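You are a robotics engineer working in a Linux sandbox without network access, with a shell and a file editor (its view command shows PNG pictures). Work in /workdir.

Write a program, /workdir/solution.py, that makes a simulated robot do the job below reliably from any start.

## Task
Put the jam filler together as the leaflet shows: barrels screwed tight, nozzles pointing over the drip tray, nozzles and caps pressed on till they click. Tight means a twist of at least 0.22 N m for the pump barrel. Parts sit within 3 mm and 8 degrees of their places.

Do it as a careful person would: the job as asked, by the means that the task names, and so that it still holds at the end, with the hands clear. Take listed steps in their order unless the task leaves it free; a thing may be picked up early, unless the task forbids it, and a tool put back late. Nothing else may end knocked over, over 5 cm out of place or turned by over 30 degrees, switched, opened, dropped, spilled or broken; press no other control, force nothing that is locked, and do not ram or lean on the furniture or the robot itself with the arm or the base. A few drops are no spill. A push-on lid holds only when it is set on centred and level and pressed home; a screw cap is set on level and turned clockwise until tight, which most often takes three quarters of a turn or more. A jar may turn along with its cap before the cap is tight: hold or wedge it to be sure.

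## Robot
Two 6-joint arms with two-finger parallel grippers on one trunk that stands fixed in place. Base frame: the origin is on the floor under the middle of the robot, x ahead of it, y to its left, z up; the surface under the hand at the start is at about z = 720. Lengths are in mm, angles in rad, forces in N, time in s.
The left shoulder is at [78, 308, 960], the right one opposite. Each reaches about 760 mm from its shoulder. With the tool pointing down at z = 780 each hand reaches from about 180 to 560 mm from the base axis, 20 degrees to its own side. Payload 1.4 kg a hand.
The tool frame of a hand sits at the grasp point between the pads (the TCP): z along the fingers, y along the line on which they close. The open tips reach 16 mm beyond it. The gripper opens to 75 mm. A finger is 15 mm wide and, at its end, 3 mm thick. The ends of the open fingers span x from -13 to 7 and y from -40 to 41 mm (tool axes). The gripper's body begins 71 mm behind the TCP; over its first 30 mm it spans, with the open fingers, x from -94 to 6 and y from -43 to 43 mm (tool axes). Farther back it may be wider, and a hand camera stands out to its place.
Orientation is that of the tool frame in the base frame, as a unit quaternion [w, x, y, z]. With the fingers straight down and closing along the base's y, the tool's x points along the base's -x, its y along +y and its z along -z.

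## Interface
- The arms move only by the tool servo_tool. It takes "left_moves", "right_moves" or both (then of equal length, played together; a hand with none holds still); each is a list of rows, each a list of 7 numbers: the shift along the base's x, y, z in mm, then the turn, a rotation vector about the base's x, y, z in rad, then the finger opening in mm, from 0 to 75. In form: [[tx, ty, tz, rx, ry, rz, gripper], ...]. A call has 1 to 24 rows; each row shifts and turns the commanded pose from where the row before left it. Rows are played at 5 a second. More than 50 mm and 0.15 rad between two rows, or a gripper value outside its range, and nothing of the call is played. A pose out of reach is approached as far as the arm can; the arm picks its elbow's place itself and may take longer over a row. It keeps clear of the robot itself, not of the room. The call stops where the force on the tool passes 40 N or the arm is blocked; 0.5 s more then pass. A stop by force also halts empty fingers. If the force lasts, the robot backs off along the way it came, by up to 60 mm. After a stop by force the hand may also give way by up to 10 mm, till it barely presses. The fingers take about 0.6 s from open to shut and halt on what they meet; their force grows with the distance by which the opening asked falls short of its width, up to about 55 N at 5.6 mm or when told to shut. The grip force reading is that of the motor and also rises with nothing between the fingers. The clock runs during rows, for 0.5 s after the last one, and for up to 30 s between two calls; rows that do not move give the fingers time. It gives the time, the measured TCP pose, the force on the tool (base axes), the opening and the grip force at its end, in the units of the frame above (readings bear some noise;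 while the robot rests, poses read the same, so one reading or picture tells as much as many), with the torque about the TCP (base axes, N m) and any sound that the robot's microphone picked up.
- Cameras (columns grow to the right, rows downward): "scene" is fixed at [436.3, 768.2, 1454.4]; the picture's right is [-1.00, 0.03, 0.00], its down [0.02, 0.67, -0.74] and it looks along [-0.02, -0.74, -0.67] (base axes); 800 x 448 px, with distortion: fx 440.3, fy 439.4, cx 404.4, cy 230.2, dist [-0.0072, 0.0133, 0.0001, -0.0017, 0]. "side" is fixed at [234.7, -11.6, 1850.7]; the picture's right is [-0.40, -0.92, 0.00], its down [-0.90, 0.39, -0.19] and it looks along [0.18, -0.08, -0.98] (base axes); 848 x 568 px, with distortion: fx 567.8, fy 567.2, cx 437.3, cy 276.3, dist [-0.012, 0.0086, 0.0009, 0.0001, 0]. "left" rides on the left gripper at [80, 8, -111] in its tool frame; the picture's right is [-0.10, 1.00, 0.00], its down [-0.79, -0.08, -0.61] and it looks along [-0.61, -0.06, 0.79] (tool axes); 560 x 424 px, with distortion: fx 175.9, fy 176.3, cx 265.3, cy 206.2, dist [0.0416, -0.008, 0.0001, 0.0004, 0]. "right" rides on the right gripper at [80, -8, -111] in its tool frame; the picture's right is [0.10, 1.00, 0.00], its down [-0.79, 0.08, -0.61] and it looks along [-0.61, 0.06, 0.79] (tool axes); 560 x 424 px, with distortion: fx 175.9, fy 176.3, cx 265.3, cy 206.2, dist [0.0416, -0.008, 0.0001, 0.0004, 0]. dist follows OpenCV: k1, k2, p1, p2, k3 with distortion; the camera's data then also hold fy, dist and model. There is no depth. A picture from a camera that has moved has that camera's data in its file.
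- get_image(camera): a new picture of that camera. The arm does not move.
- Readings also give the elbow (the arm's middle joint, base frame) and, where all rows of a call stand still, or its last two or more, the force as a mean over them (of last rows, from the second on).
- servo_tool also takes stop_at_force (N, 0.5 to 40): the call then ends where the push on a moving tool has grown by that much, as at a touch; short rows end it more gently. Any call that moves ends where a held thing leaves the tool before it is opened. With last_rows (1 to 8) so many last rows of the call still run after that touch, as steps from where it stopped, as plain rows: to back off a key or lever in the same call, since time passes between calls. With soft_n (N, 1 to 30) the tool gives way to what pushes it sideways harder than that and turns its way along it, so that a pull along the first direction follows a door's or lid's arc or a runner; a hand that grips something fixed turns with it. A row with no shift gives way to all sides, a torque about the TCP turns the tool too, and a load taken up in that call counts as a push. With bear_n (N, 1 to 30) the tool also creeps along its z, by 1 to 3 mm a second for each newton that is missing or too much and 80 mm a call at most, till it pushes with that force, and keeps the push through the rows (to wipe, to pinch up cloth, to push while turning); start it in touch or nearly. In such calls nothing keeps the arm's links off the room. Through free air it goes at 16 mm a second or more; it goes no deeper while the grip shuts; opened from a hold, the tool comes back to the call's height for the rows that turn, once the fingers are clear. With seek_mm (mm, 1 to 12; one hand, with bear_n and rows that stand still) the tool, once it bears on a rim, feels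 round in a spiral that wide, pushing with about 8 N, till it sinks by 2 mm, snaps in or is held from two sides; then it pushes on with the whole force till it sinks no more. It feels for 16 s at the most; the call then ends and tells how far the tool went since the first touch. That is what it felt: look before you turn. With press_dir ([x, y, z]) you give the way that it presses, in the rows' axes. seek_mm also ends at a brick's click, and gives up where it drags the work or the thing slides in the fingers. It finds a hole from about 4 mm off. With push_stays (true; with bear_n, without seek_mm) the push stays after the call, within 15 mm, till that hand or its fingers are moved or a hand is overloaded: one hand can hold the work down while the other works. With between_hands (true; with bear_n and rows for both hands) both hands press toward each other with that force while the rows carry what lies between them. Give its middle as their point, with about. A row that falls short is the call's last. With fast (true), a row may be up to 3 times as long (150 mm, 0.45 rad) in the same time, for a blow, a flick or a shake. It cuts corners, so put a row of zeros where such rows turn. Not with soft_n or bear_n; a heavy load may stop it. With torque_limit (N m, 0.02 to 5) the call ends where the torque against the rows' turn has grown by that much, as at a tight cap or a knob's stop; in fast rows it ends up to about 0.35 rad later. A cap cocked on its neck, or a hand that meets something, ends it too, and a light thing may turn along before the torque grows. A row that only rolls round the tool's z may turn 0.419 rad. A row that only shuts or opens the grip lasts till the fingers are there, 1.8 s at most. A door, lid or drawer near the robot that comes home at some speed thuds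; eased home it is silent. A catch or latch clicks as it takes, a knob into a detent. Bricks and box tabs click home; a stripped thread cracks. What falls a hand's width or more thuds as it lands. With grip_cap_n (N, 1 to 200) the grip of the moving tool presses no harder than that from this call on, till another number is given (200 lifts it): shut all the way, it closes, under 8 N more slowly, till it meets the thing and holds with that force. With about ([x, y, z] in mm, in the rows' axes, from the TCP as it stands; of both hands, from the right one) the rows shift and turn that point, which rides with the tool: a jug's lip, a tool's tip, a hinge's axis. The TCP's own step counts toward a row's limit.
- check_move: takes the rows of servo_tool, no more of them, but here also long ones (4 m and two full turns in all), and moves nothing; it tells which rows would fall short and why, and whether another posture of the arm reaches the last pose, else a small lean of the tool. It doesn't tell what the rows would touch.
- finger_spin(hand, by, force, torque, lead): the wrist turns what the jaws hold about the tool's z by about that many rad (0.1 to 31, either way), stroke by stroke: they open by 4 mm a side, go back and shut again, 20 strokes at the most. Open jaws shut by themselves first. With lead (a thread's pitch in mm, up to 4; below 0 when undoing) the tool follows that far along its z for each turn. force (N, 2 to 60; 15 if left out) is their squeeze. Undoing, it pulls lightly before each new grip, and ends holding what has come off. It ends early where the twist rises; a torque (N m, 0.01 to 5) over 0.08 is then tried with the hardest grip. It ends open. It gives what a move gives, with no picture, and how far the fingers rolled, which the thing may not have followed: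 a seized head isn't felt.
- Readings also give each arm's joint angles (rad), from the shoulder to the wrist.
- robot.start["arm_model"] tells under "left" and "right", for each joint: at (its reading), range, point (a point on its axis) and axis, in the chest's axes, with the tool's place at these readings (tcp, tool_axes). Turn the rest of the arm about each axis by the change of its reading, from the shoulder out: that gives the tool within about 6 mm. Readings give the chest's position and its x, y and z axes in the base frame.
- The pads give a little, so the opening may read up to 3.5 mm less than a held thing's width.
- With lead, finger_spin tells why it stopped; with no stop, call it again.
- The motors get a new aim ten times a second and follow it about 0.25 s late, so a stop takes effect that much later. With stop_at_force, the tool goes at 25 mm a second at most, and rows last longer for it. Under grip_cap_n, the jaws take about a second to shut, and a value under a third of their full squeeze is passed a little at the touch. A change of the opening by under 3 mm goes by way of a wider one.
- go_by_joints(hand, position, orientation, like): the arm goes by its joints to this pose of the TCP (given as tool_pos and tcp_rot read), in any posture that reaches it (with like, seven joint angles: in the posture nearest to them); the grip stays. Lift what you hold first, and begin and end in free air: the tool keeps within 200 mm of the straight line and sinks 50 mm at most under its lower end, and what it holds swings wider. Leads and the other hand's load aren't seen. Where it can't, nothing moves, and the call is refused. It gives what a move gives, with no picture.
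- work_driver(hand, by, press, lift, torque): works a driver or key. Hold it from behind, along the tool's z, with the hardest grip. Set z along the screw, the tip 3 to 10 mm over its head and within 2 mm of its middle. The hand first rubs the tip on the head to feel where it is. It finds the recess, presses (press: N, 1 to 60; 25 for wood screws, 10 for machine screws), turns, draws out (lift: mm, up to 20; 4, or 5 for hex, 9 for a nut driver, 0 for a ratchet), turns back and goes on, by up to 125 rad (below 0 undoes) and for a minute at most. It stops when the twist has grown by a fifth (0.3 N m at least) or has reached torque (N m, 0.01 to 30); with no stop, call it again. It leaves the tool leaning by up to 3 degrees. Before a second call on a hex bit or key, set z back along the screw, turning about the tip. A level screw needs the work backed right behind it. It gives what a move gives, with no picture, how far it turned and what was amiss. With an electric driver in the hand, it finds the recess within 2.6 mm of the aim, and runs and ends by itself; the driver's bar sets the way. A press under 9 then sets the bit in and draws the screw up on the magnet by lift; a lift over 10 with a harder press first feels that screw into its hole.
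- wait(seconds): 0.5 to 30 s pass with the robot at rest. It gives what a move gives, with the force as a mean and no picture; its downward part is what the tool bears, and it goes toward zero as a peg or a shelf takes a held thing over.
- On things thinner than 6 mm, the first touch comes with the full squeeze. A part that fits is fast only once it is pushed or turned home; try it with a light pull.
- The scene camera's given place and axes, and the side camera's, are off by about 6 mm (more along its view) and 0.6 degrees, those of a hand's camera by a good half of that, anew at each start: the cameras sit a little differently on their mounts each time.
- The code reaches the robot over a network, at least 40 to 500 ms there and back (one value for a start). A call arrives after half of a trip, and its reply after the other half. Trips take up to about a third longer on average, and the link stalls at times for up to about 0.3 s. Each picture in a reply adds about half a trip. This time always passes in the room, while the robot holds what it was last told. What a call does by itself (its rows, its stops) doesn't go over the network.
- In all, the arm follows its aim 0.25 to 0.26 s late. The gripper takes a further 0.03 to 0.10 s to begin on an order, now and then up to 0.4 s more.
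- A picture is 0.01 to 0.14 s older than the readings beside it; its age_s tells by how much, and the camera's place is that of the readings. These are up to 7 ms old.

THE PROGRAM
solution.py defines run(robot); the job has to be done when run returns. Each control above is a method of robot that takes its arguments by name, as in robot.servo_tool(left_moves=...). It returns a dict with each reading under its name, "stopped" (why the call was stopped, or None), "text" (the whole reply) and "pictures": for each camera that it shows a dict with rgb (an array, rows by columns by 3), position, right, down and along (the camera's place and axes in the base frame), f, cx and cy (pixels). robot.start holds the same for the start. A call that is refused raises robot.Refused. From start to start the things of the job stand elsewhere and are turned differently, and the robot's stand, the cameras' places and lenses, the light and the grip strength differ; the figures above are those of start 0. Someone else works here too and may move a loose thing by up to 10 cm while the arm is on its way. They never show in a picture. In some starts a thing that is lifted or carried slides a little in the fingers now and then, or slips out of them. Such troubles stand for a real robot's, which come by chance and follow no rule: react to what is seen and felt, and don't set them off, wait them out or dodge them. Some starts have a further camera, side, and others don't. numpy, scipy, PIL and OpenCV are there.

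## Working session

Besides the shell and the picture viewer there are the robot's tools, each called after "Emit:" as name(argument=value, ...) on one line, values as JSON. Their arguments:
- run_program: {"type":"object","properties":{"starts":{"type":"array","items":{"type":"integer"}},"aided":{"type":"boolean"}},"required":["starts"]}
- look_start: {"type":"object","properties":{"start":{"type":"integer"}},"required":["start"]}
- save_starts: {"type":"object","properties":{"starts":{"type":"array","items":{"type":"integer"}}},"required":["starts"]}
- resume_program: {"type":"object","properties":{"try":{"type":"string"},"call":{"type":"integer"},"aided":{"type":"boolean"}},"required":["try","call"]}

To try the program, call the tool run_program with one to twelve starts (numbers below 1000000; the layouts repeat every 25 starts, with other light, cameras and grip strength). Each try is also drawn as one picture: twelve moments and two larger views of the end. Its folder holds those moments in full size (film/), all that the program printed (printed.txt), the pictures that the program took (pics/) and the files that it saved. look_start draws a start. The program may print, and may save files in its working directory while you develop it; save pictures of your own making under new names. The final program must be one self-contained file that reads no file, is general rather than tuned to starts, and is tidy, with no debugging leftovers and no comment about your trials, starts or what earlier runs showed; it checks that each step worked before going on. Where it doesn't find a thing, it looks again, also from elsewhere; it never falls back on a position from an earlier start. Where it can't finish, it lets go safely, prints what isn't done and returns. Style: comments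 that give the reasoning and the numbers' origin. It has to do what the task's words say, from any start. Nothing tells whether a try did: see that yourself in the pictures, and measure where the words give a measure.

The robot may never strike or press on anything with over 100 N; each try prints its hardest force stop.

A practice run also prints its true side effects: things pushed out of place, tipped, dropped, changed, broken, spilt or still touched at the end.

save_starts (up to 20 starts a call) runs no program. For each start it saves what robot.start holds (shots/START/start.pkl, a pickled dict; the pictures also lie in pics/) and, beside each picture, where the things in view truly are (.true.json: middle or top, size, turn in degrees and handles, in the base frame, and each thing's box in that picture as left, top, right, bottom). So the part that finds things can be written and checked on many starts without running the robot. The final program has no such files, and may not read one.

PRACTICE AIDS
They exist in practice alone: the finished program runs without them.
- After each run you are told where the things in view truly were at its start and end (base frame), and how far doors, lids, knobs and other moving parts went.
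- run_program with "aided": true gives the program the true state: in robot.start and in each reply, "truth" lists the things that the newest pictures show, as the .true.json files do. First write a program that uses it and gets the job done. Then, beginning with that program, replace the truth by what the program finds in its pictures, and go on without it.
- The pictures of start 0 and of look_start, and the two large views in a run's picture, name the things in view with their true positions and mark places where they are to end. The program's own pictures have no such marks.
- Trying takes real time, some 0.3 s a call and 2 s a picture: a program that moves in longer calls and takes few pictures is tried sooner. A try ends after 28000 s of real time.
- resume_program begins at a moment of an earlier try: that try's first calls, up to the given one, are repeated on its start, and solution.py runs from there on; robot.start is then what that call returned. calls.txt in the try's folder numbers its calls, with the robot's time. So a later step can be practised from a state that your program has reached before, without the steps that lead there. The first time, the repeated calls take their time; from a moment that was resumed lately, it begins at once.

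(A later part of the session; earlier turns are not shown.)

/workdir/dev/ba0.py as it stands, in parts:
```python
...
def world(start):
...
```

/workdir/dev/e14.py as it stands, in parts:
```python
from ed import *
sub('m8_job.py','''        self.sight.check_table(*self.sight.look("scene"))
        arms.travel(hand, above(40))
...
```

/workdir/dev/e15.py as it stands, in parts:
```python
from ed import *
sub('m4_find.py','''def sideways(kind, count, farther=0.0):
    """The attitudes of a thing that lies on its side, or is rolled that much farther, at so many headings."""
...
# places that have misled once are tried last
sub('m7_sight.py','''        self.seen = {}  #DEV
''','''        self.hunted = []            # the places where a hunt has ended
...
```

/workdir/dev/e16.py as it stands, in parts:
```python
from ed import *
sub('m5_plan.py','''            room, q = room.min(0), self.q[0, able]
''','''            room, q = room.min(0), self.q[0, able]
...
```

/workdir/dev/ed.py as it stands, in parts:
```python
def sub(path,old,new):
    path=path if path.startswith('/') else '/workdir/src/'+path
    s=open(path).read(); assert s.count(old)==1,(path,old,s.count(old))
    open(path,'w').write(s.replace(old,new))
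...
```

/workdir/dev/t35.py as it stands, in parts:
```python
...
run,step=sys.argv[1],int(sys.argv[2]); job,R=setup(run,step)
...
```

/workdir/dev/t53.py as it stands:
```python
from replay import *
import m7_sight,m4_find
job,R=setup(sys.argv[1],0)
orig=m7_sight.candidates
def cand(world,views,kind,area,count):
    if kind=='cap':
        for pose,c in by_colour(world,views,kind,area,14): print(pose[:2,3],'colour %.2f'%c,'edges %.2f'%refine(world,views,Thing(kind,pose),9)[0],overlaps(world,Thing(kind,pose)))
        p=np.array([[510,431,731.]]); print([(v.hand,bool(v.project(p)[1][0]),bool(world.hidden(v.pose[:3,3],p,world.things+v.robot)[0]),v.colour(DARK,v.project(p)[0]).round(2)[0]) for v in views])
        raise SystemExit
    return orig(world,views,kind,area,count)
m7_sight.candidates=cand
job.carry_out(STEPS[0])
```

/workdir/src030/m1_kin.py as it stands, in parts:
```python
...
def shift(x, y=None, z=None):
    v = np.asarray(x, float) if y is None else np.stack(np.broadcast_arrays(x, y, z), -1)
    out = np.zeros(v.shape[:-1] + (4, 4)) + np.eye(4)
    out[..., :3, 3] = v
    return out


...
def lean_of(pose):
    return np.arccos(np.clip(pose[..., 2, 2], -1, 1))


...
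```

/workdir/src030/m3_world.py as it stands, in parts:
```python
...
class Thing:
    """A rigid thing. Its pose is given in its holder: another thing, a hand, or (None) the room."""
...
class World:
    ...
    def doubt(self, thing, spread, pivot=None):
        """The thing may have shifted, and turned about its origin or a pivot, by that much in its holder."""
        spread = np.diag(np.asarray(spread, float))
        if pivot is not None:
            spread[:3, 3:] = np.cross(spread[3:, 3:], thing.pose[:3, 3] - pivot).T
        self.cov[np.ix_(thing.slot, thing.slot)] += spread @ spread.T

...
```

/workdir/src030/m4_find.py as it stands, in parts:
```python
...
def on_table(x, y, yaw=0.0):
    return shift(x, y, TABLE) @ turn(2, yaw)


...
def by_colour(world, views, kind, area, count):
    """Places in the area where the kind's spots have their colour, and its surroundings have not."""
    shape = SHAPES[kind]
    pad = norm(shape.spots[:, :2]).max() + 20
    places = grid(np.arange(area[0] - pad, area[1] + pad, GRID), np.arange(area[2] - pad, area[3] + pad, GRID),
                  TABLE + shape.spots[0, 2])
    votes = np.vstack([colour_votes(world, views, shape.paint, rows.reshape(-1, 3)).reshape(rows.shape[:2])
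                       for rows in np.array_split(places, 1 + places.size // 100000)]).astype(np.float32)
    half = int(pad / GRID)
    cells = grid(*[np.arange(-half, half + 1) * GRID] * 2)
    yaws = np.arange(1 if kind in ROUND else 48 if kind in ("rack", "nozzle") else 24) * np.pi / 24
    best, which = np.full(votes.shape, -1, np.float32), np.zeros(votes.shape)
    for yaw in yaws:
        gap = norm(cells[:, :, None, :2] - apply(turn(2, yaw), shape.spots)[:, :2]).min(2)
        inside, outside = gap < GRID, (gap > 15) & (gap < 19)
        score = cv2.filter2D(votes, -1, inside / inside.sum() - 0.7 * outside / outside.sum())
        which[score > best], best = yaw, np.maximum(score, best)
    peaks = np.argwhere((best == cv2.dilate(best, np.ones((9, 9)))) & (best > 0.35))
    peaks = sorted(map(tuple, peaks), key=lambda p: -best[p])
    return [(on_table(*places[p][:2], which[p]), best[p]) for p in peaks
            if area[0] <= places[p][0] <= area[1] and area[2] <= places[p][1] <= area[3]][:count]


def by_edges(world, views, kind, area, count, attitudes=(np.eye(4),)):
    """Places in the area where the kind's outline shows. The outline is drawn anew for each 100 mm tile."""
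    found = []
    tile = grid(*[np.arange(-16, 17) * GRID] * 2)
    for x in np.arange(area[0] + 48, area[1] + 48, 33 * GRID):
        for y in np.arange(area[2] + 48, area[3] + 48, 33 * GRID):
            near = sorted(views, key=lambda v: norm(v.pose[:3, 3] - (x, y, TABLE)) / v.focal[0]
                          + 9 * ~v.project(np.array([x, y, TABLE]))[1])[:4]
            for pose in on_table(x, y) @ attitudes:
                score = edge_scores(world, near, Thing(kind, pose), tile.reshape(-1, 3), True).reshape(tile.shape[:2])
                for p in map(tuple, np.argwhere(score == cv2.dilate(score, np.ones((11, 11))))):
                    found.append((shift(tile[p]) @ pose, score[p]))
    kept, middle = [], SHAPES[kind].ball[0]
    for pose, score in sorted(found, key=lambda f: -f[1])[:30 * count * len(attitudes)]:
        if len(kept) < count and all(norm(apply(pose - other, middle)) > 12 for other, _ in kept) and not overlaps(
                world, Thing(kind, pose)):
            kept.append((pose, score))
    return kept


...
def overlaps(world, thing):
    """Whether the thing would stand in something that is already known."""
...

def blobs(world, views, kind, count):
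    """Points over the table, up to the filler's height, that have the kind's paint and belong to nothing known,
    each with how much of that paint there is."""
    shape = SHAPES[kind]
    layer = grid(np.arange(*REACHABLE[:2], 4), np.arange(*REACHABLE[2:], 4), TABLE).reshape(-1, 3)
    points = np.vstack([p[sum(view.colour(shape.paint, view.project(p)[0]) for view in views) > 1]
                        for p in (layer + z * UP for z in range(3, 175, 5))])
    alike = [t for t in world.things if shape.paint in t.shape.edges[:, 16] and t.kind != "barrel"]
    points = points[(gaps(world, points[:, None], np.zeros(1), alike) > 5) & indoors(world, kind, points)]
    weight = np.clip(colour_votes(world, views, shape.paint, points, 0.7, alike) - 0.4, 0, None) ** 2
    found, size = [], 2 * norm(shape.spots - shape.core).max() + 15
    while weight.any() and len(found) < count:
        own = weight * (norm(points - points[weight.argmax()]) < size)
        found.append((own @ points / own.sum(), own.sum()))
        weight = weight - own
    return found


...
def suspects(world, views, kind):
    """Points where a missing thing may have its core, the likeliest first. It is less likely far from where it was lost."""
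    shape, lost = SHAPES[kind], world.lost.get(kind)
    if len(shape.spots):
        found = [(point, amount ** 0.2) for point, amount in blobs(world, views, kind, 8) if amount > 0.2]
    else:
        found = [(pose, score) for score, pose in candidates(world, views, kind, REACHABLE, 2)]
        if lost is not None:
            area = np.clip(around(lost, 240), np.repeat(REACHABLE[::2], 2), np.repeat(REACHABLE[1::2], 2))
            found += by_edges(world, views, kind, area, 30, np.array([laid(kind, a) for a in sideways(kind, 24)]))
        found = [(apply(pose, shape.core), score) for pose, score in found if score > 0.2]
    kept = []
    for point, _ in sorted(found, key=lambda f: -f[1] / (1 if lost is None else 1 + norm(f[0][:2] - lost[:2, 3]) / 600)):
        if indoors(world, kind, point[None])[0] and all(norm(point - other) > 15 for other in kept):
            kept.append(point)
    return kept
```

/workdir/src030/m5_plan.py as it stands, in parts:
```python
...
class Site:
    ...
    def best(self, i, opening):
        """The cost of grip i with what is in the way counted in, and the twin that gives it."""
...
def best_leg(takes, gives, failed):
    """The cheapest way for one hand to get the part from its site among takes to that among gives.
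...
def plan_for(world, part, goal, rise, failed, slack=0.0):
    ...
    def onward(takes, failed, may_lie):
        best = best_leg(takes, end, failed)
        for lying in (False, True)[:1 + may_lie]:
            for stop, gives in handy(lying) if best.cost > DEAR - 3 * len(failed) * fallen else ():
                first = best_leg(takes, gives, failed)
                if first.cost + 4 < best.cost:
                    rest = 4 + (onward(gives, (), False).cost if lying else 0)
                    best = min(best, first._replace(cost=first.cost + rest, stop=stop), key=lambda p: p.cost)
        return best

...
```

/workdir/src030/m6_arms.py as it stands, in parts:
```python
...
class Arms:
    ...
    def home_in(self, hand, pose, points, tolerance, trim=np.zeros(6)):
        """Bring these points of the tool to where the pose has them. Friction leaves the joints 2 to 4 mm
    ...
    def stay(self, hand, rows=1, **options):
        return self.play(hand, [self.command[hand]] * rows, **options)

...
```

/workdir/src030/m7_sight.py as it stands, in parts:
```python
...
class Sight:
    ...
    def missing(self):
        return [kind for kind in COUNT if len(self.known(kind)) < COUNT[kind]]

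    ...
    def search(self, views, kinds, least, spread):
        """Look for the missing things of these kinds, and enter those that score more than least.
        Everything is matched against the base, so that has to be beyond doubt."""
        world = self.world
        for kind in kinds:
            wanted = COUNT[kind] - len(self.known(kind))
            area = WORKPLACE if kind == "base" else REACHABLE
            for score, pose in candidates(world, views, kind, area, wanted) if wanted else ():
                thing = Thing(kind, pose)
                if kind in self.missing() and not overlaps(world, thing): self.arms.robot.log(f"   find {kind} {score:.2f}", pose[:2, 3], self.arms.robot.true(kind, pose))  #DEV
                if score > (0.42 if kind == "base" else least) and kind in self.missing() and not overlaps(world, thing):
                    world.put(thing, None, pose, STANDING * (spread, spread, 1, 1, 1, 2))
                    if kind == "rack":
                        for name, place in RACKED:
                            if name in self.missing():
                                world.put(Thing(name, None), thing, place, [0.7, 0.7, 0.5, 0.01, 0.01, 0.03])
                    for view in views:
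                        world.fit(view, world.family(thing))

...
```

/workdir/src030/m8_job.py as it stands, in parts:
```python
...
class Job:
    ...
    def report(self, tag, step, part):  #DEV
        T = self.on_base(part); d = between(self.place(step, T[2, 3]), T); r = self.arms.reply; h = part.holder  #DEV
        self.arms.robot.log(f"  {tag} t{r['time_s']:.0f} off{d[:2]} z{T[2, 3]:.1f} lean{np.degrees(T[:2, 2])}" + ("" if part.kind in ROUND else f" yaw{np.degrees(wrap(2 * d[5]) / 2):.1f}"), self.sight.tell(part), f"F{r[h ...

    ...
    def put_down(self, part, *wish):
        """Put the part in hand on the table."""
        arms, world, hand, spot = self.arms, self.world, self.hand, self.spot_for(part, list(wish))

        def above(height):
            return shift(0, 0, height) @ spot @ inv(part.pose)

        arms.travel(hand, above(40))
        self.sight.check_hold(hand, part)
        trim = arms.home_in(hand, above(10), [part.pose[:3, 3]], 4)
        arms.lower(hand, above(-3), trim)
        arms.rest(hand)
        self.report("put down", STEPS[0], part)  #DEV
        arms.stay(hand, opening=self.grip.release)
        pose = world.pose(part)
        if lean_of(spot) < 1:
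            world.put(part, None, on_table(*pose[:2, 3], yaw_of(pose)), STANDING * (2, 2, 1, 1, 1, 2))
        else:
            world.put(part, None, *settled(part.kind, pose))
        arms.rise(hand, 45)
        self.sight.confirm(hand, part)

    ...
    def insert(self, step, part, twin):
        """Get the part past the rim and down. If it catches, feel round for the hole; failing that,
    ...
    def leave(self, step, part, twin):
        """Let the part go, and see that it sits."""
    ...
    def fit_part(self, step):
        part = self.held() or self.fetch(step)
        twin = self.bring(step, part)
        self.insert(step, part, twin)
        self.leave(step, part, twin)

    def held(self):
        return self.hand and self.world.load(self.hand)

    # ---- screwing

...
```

```bash
cd /workdir/dev; cat > e17.py <<'E'
from ed import *
sub('m4_find.py','''    peaks = sorted(map(tuple, peaks), key=lambda p: -best[p])
    return [(on_table(*places[p][:2], which[p]), best[p]) for p in peaks
            if area[0] <= places[p][0] <= area[1] and area[2] <= places[p][1] <= area[3]][:count]
''','''    found = []
    for p in sorted(map(tuple, peaks), key=lambda p: -best[p]):
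        (x, y, _), pose = places[p], on_table(*places[p][:2], which[p])
        if len(found) < count and area[0] <= x <= area[1] and area[2] <= y <= area[3] and not overlaps(world, Thing(kind, pose)):
            found.append((pose, best[p]))
    return found
''')
sub('m4_find.py','''    """Points where a missing thing may have its core, the likeliest first. It is less likely far from where it was lost."""
    shape, lost = SHAPES[kind], world.lost.get(kind)
    if len(shape.spots):
        found = [(point, amount ** 0.2) for point, amount in blobs(world, views, kind, 8) if amount > 0.2]
''','''    """Points where a missing thing may have its core, the likeliest first. It is less likely far from where it
    was lost; if it hasn't been seen yet, it still stands on the table."""
    shape, lost = SHAPES[kind], world.lost.get(kind)
    if len(shape.spots):
        found = [(point, amount ** 0.2) for point, amount in blobs(world, views, kind, 8, 175 if lost is not None else 40)
                 if amount > 0.2]
''')
sub('m4_find.py','''def blobs(world, views, kind, count):
    """Points over the table, up to the filler's height, that have''','''def blobs(world, views, kind, count, height):
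    """Points up to this height over the table that have''')
sub('m4_find.py','for z in range(3, 175, 5))])','for z in range(3, height, 5))])')
sub('m5_plan.py','''                    rest = 4 + (onward(gives, (), False).cost if lying else 0)
''','''                    rest = 4 + (onward(gives, (), False) if lying else best_leg(gives, end, ())).cost
''')
sub('m8_job.py','''        arms.stay(hand, opening=self.grip.release)
        pose = world.pose(part)
        if lean_of(spot) < 1:
''','''        arms.stay(hand, opening=self.grip.opening)
        pose = world.pose(part)
        if lean_of(spot) < 1:
''')
E
python e17.py; cat ed.py; export OMP_NUM_THREADS=1 OPENBLAS_NUM_THREADS=1; python t53.py 030_start215; grep -n "find cap\|suspects\|close cap\|enter cap" ../runs/030_start215/log.txt | head -20
```

```text
def sub(path,old,new):
    path=path if path.startswith('/') else '/workdir/src/'+path
    s=open(path).read(); assert s.count(old)==1,(path,old,s.count(old))
    open(path,'w').write(s.replace(old,new))
def span(path,a,b,new):
    """replace from the start of a up to (not including) b"""
    path=path if path.startswith('/') else '/workdir/src/'+path
    s=open(path).read(); assert s.count(a)==1,(path,a,s.count(a)); i=s.index(a); j=len(s) if b is None else s.index(b,i+1)
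    open(path,'w').write(s[:i]+new+s[j:])
[304. -21.] colour 0.93 edges 0.76 False
[484. 696.] colour 0.69 edges 0.29 False
[706.   3.] colour 0.65 edges 0.31 False
[292. -84.] colour 0.65 edges 0.40 False
[337. 693.] colour 0.56 edges 0.34 False
[508. 429.] colour 0.54 edges 0.58 False
[709. 144.] colour 0.38 edges 0.23 False
[(None, True, False, np.float32(1.0)), ('left', True, True, np.float32(1.0)), ('left', True, False, np.float32(1.0)), ('left', False, False, np.float32(0.0)), ('left', False, False, np.float32(0.0)), ('left', True, False, np.float32(1.0)), ('right', True, False, np.float32(0.0)), ('right', True, False, np.float32(0.0)), ('right', False, False, np.float32(0.0)), ('right', False, False, np.float32(0.0))]
28:25    find cap 0.76 [307.  -22.5] d[3.  2.5] z0 tilt0
29:25    find cap 0.44 [ 359.5 -157.5] 
72:92    suspects cap [[351.0, 77.0, 764.0], [458.0, 157.0, 784.0], [508.0, 431.0, 730.0], [383.0, 133.0, 750.0], [537.0, 105.0, 770.0]]
75:96    close cap fallen 0.22 standing []
78:103    close cap fallen 0.64 standing []
79:103    enter cap 53/0.60 lean 22 [459.2 156.1 788.7] 
206:319    suspects valve []
220:334    suspects valve []
245:373    suspects valve []
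259:389    suspects valve [[388.0, 396.0, 732.0], [382.0, 395.0, 755.0]]
290:441    suspects valve [[294.0, -223.0, 732.0]]
295:445    suspects cap [[462.0, 157.0, 785.0], [356.0, 77.0, 763.0], [381.0, 63.0, 750.0], [381.0, 132.0, 747.0], [485.0, 677.0, 735.0]]
298:451    close cap fallen 0.56 standing []
299:451    enter cap 50/0.60 lean 51 [459.3 159.  789. ] 
```

```bash
cd /workdir/dev; cat > e18.py <<'E'
from ed import *
sub('m8_job.py','''        arms.stay(hand, opening=self.grip.opening)
        pose = world.pose(part)
        if lean_of(spot) < 1:
''','''        upright = lean_of(spot) < 1     # then there is room to open wide, lest it stick between the fingers
        arms.stay(hand, opening=self.grip.opening if upright else self.grip.release)
        pose = world.pose(part)
        if upright:
''')
sub('m7_sight.py','''        """Look for the missing things of these kinds, and enter those that score more than least.
        Everything is matched against the base, so that has to be beyond doubt."""
''','''        """Look for the missing things of these kinds, and enter those that score more than least. It takes more
        for the base, against which everything is matched, and for a cap, for which any dark corner passes."""
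''')
sub('m7_sight.py','''                if score > (0.42 if kind == "base" else least) and kind in self.missing() and not overlaps(world, thing):
''','''                clear = score > {"base": 0.42, "cap": 0.55}.get(kind, least)
                if clear and kind in self.missing() and not overlaps(world, thing):
''')
sub('m8_job.py','''        self.insert(step, part, twin)
        self.leave(step, part, twin)
''','''        self.insert(step, part, twin)
        if step.kind == "follower":     # its 2 mm of play in the hopper add to the hopper's in the socket
            middle = self.world.pose(self.sight.base) @ shift(*step.at, step.free) @ twin
            self.arms.home_in(self.hand, middle @ inv(part.pose), [part.pose[:3, 3]], 1)
            self.report("centred", step, part)  #DEV
        self.leave(step, part, twin)
''')
E
python e18.py; export OMP_NUM_THREADS=1 OPENBLAS_NUM_THREADS=1; python t35.py 030_start215 0 24 | grep -v vantage; cat t47.py; cat t52.py
```

```text
25    trace base 0.64
25    trace rack 0.65
25    find piston 0.47 [507.  252.5] d[5.  3.5] z0 tilt0
25    find valve 0.62 [636.  198.5] d[5.  2.5] z0 tilt0
25    find bar 0.72 [268.  154.5] d[4.  3.5] z0 tilt0
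25    find tray 0.65 [ 327.2 -123.8] d[3.8 3.8] z0 tilt0
25    find cap 0.76 [307.  -22.5] d[3.  2.5] z0 tilt0
25    find cap 0.26 [709.   -4.5] 
25    find cap 0.26 [328. 687.] 
25    find cap 0.26 [475. 687.] 
25    find barrel 0.58 [477.5 338.5] d[5.5 3.5] z0 tilt0
25    find barrel 0.55 [386.  323.5] d[6.  1.5] z0 tilt0
25    trace base 0.65
25    trace rack 0.65
25    suspects cap [[508.0, 431.0, 731.0], [340.0, -136.0, 748.0], [467.0, 5.0, 737.0], [303.0, -93.0, 745.0], [337.0, -161.0, 733.0]]
37    close cap fallen 0.75 standing [0.75]
37    enter cap 50/0.83 lean 0 [508.  432.2 730.4] d[6.  2.8] z0 tilt0
37 ### 0 tray right tilt 0 cost 1.5 at [ 327.6 -123.5  719.5] lean 0 
end diverged at 41: ('get_image', 'scene')
"""synthetic: plans for lying parts"""
from replay import *
def world_at(d,step):
    job,n,_=pickle.load(open(f'{d}/cp_{step}.pkl','rb')); w=job.world; w.__dict__.setdefault('lost',{})
    for t in w.things: t.shape=SHAPES[t.kind]
    w.parking={h:parking(w,h,np.array([436,768,1454.])) for h in HANDS}
    job.fitted={STEPS[i]:p for i,p in enumerate(job.fitted.values())}; return job,w
if __name__=='__main__':
  rng=np.random.default_rng(int(sys.argv[1])); N=int(sys.argv[2])
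  for step in map(int,sys.argv[3:]):
    st=STEPS[step]; D=sorted(os.path.dirname(f) for f in glob.glob(f'/workdir/runs/02[34]*/cp_{step}.pkl'))
    print(st.kind,len(grips(st.kind,True)))
    for k in range(N):
        d=D[rng.integers(len(D))]; job,w=world_at(d,step); lo,rise=job.passage(st); G=job.goal(st,lo)
        L=[t for t in job.sight.loose() if t.kind==st.kind]; part=L[rng.integers(len(L))]; a=w.pose(part)[:2,3]
        for _ in range(200):
            p=a+rng.uniform(0,.8)*(G[:2,3]-a)+rng.normal(size=2)*30; roll=rng.choice(LYING[st.kind]) if rng.random()<.85 or st.kind not in('cap','barrel','nozzle') else np.pi
            P=on_table(*p,rng.uniform(0,6.28))@laid(st.kind,turn(0,roll)); c=apply(P,part.shape.corners)
            if p[0]>280 and gaps(w,c[None],np.zeros(len(c)),[t for t in w.things if t is not part])[0]>1: break
        w.put(part,None,P,FALLEN); t0=time.process_time(); out=[]
        for leg in range(4):
            pl=plan_for(w,part,G,rise,[])
            if not pl.hand: out.append('NONE'); break
            out.append(f"{pl.hand[0]} t{np.degrees(wrap(pl.grip.tilt)):.0f} w{pl.grip.width:.0f} c{pl.cost:.0f}"+('' if pl.stop is None else f" >{np.degrees(lean_of(pl.stop)):.0f}"))
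            if pl.stop is None: break
            w.put(part,None,pl.stop if lean_of(pl.stop)>1 else on_table(*pl.stop[:2,3]),FALLEN)
        print(' ',d[-3:],p.round(),'roll %.0f dir %.0f'%(np.degrees(roll),np.degrees(np.arctan2(P[1,2],P[0,2]))),'gap %.0f'%gaps(w,c[None],np.zeros(len(c)),[t for t in w.things if t is not part])[0],' | '.join(out),'%.0fs'%(time.process_time()-t0),flush=True)
from t47 import *
def case(run,step,kind,near,lean=None):
    """the world at a hunt, with the part found anew"""
    f=[x for x in glob.glob(f'/workdir/runs/{run}/hunt_*_{kind}_1.pkl')][0]
    w,views,truth,kind,core=pickle.load(open(f,'rb'))
    for t in w.things: t.shape=SHAPES[t.kind]
    for v in views: v.image=v.image.astype(np.float32)
    sc,pose=any_way_up(w,best_views(w,views,core,3),kind,core); pose,sp=settled(kind,pose); part=w.put(Thing(kind,pose),None,pose,sp)
    job,_=world_at(f'/workdir/runs/{run}',step); st=STEPS[step]; lo,rise=job.passage(st)
    base=[t for t in w.things if t.kind=='base'][0]; G=w.pose(base)@job.place(st,lo)
    return w,part,G,rise
def legs(w,part,G,rise,failed=[]):
    out=[]; t0=time.process_time()
    for leg in range(4):
        pl=plan_for(w,part,G,rise,failed)
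        if not pl.hand: out.append('NONE'); break
        out.append(f"{pl.hand[0]} t{np.degrees(wrap(pl.grip.tilt)):.0f} w{pl.grip.width:.0f} c{pl.cost:.0f}"+('' if pl.stop is None else f" >{np.degrees(lean_of(pl.stop)):.0f}"))
        if pl.stop is None: break
        P=pl.stop if lean_of(pl.stop)>1 else on_table(*pl.stop[:2,3])
        if part.kind=='nozzle' and lean_of(P)>1.7: P=on_table(*P[:2,3],yaw_of(P))@laid('nozzle',turn(0,np.sign(P[2,1])*np.pi/2))
        w.put(part,None,P,FALLEN)
    return ' | '.join(out)+' %.0fs'%(time.process_time()-t0)
if __name__=='__main__':
    w,part,G,rise=case('027_start181',10,'piston',None); print(part.pose[:3,3],G[:3,3],rise)
    pl=plan_for(w,part,G,rise,[]); print(pl.hand,pl.cost,np.degrees(pl.grip.tilt))
    for name,P in [('exact',np.eye(4))]+[(f'pitch{a}',shift(FINGERTIPS)@turn(1,np.radians(a))@shift(-FINGERTIPS)) for a in(-6,-3,3,6)]+[(f'x{a}',shift(a,0,0)) for a in(-4,4)]+[(f'z{a}',shift(0,0,a)) for a in(-4,4)]:
        g=Grip(pl.grip.pose@P,*pl.grip[1:]); S=Site(w,pl.hand,part,G,rise,[g],slack=4); print(name,np.isfinite(S.costs).sum(),S.costs.min().round(1),S.best(0,g.release)[0])
    for r,s,k in(('027_start182',11,'bar'),('027_start184',9,'piston'),('027_start178',2,'nozzle'),('027_start186',2,'nozzle'),('027_start195',2,'nozzle')):
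        w,part,G,rise=case(r,s,k,None); print(r,k,part.pose[:3,3].round(),'lean %.0f'%np.degrees(lean_of(part.pose)),legs(w,part,G,rise),flush=True)
```

```bash
cd /workdir/dev; export OMP_NUM_THREADS=1 OPENBLAS_NUM_THREADS=1; (timeout 500 python t47.py 5 6 1 3 7 9 > /tmp/o1.txt 2>&1 &) ; timeout 500 python t47.py 6 6 11 12 14 15 16 0 5 > /tmp/o2.txt 2>&1; sleep 20; cat /tmp/o1.txt /tmp/o2.txt
```

```text
nozzle 710
  155 [ 428. -173.] roll 90 dir -90 gap 8 NONE 2s
  137 [501. -23.] roll 90 dir 90 gap 8 r t110 w10 c8 >90 | l t-50 w20 c3 1s
  129 [ 497. -180.] roll 90 dir -137 gap 5 r t-60 w20 c13 >90 | l t70 w20 c4 2s
  130 [ 435. -176.] roll 90 dir 113 gap 2 l t-70 w20 c13 >90 | l t60 w20 c3 2s
  154 [ 523. -208.] roll 180 dir 42 gap 4 r t-130 w10 c11 >90 | r t60 w20 c3 1s
  126 [ 492. -220.] roll -90 dir -65 gap 13 r t100 w10 c7 >90 | r t50 w20 c3 1s
valve 77
  172 [545. 185.] roll 115 dir -32 gap 25 l t140 w23 c13 >115 | l t80 w23 c8 >34 | l t15 w13 c2 17s
bar 76
  131 [306. 125.] roll 90 dir 3 gap 11 l t100 w62 c12 >90 | l t60 w62 c2 1s
  133 [338.  35.] roll 90 dir 45 gap 7 l t-90 w62 c7 >90 | l t50 w62 c2 1s
  128 [343.   6.] roll 90 dir 7 gap 24 r t110 w62 c7 >90 | r t50 w62 c2 0s
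  164 [310. 102.] roll 90 dir 23 gap 9 l t100 w62 c10 >90 | l t50 w62 c2 0s
  137 [313. 139.] roll 90 dir -137 gap 16 l t70 w62 c3 0s
  125 [356. -65.] roll 90 dir -173 gap 18 l t70 w62 c4 0s
cap 46
  154 [356.  80.] roll 90 dir -15 gap 25 r t80 w23 c5 0s
  128 [387. 128.] roll 180 dir 40 gap 10 l t140 w23 c15 >90 | r t50 w23 c2 3s
  147 [411. -47.] roll 180 dir -34 gap 16 r t140 w23 c15 >90 | l t50 w23 c2 2s
  133 [574. 204.] roll 90 dir -131 gap 25 l t-90 w22 c7 >90 | l t60 w23 c3 2s
  133 [445. -94.] roll 90 dir -55 gap 25 r t80 w23 c5 0s
  131 [ 391. -122.] roll 90 dir 94 gap 10 l t-60 w23 c5 0s
hopper 72
  131 [611.  47.] roll 90 dir 56 gap 3 l t65 w4 c5 0s
  131 [606.  68.] roll 90 dir 85 gap 3 l t45 w4 c3 0s
  147 [711.  16.] roll 90 dir 93 gap 4 l t55 w4 c3 0s
  126 [ 649. -149.] roll 90 dir 56 gap 1 r t130 w4 c8 >90 | l t65 w4 c2 2s
  137 [658.  10.] roll 90 dir 69 gap 5 l t70 w4 c7 0s
  128 [ 646. -134.] roll 90 dir -25 gap 6 r t120 w4 c7 >90 | r t60 w4 c2 3s
follower 41
Traceback (most recent call last):
  File "/workdir/dev/t47.py", line 17, in <module>
    p=a+rng.uniform(0,.8)*(G[:2,3]-a)+rng.normal(size=2)*30; roll=rng.choice(LYING[st.kind]) if rng.random()<.85 or st.kind not in('cap','barrel','nozzle') else np.pi
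                                                                             ~~~~~^^^^^^^^^
KeyError: 'follower'
```

```bash
sleep 120; cat /tmp/o1.txt | tail -22
```

```text
  126 [ 492. -220.] roll -90 dir -65 gap 13 r t100 w10 c7 >90 | r t50 w20 c3 1s
valve 77
  172 [545. 185.] roll 115 dir -32 gap 25 l t140 w23 c13 >115 | l t80 w23 c8 >34 | l t15 w13 c2 17s
  147 [565. 223.] roll 115 dir -89 gap 5 l t110 w23 c16 >115 | l t80 w23 c11 >34 | l t15 w13 c2 12s
  165 [359. 382.] roll 115 dir -71 gap 25 l t-120 w23 c13 >115 | l t-70 w23 c9 >34 | l t-5 w13 c2 22s
  172 [541. 318.] roll 115 dir -50 gap 7 l t130 w23 c13 >115 | l t80 w23 c8 >34 | l t15 w13 c2 16s
  135 [525. 118.] roll 115 dir 25 gap 4 l t110 w13 c15 >115 | l t-120 w23 c13 >115 | l t80 w23 c8 >34 | r t25 w13 c2 41s
  126 [529. 101.] roll 115 dir 77 gap 25 l t-70 w23 c9 >34 | l t20 w13 c2 5s
barrel 42
  130 [599.  58.] roll 93 dir 134 gap 19 l t-50 w42 c3 0s
  131 [402. 293.] roll 93 dir -166 gap 18 l t-50 w42 c8 0s
  131 [429. 275.] roll 180 dir 7 gap 8 l t140 w42 c8 >93 | r t55 w42 c2 2s
  152 [462. 154.] roll 180 dir -149 gap 10 r t-140 w42 c9 >93 | r t65 w42 c3 3s
  130 [463.  91.] roll 93 dir -21 gap 10 l t100 w42 c7 >93 | l t65 w42 c2 2s
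  152 [379. 215.] roll 93 dir -96 gap 25 l t65 w42 c2 0s
piston 38
  154 [652.  68.] roll 98 dir 2 gap 2 l t140 w14 c10 >98 | l t80 w14 c4 1s
  164 [594. 263.] roll 98 dir 180 gap 11 l t-50 w14 c8 1s
  126 [540. 118.] roll 98 dir -14 gap 22 l t110 w14 c8 >98 | l t60 w14 c3 1s
  131 [516. 302.] roll 98 dir -142 gap 22 l t-70 w14 c13 0s
  131 [626. 112.] roll 98 dir 101 gap 22 l t-60 w14 c6 1s
  159 [387. 242.] roll 98 dir -74 gap 25 l t100 w14 c8 >98 | l t65 w14 c3 3s
```

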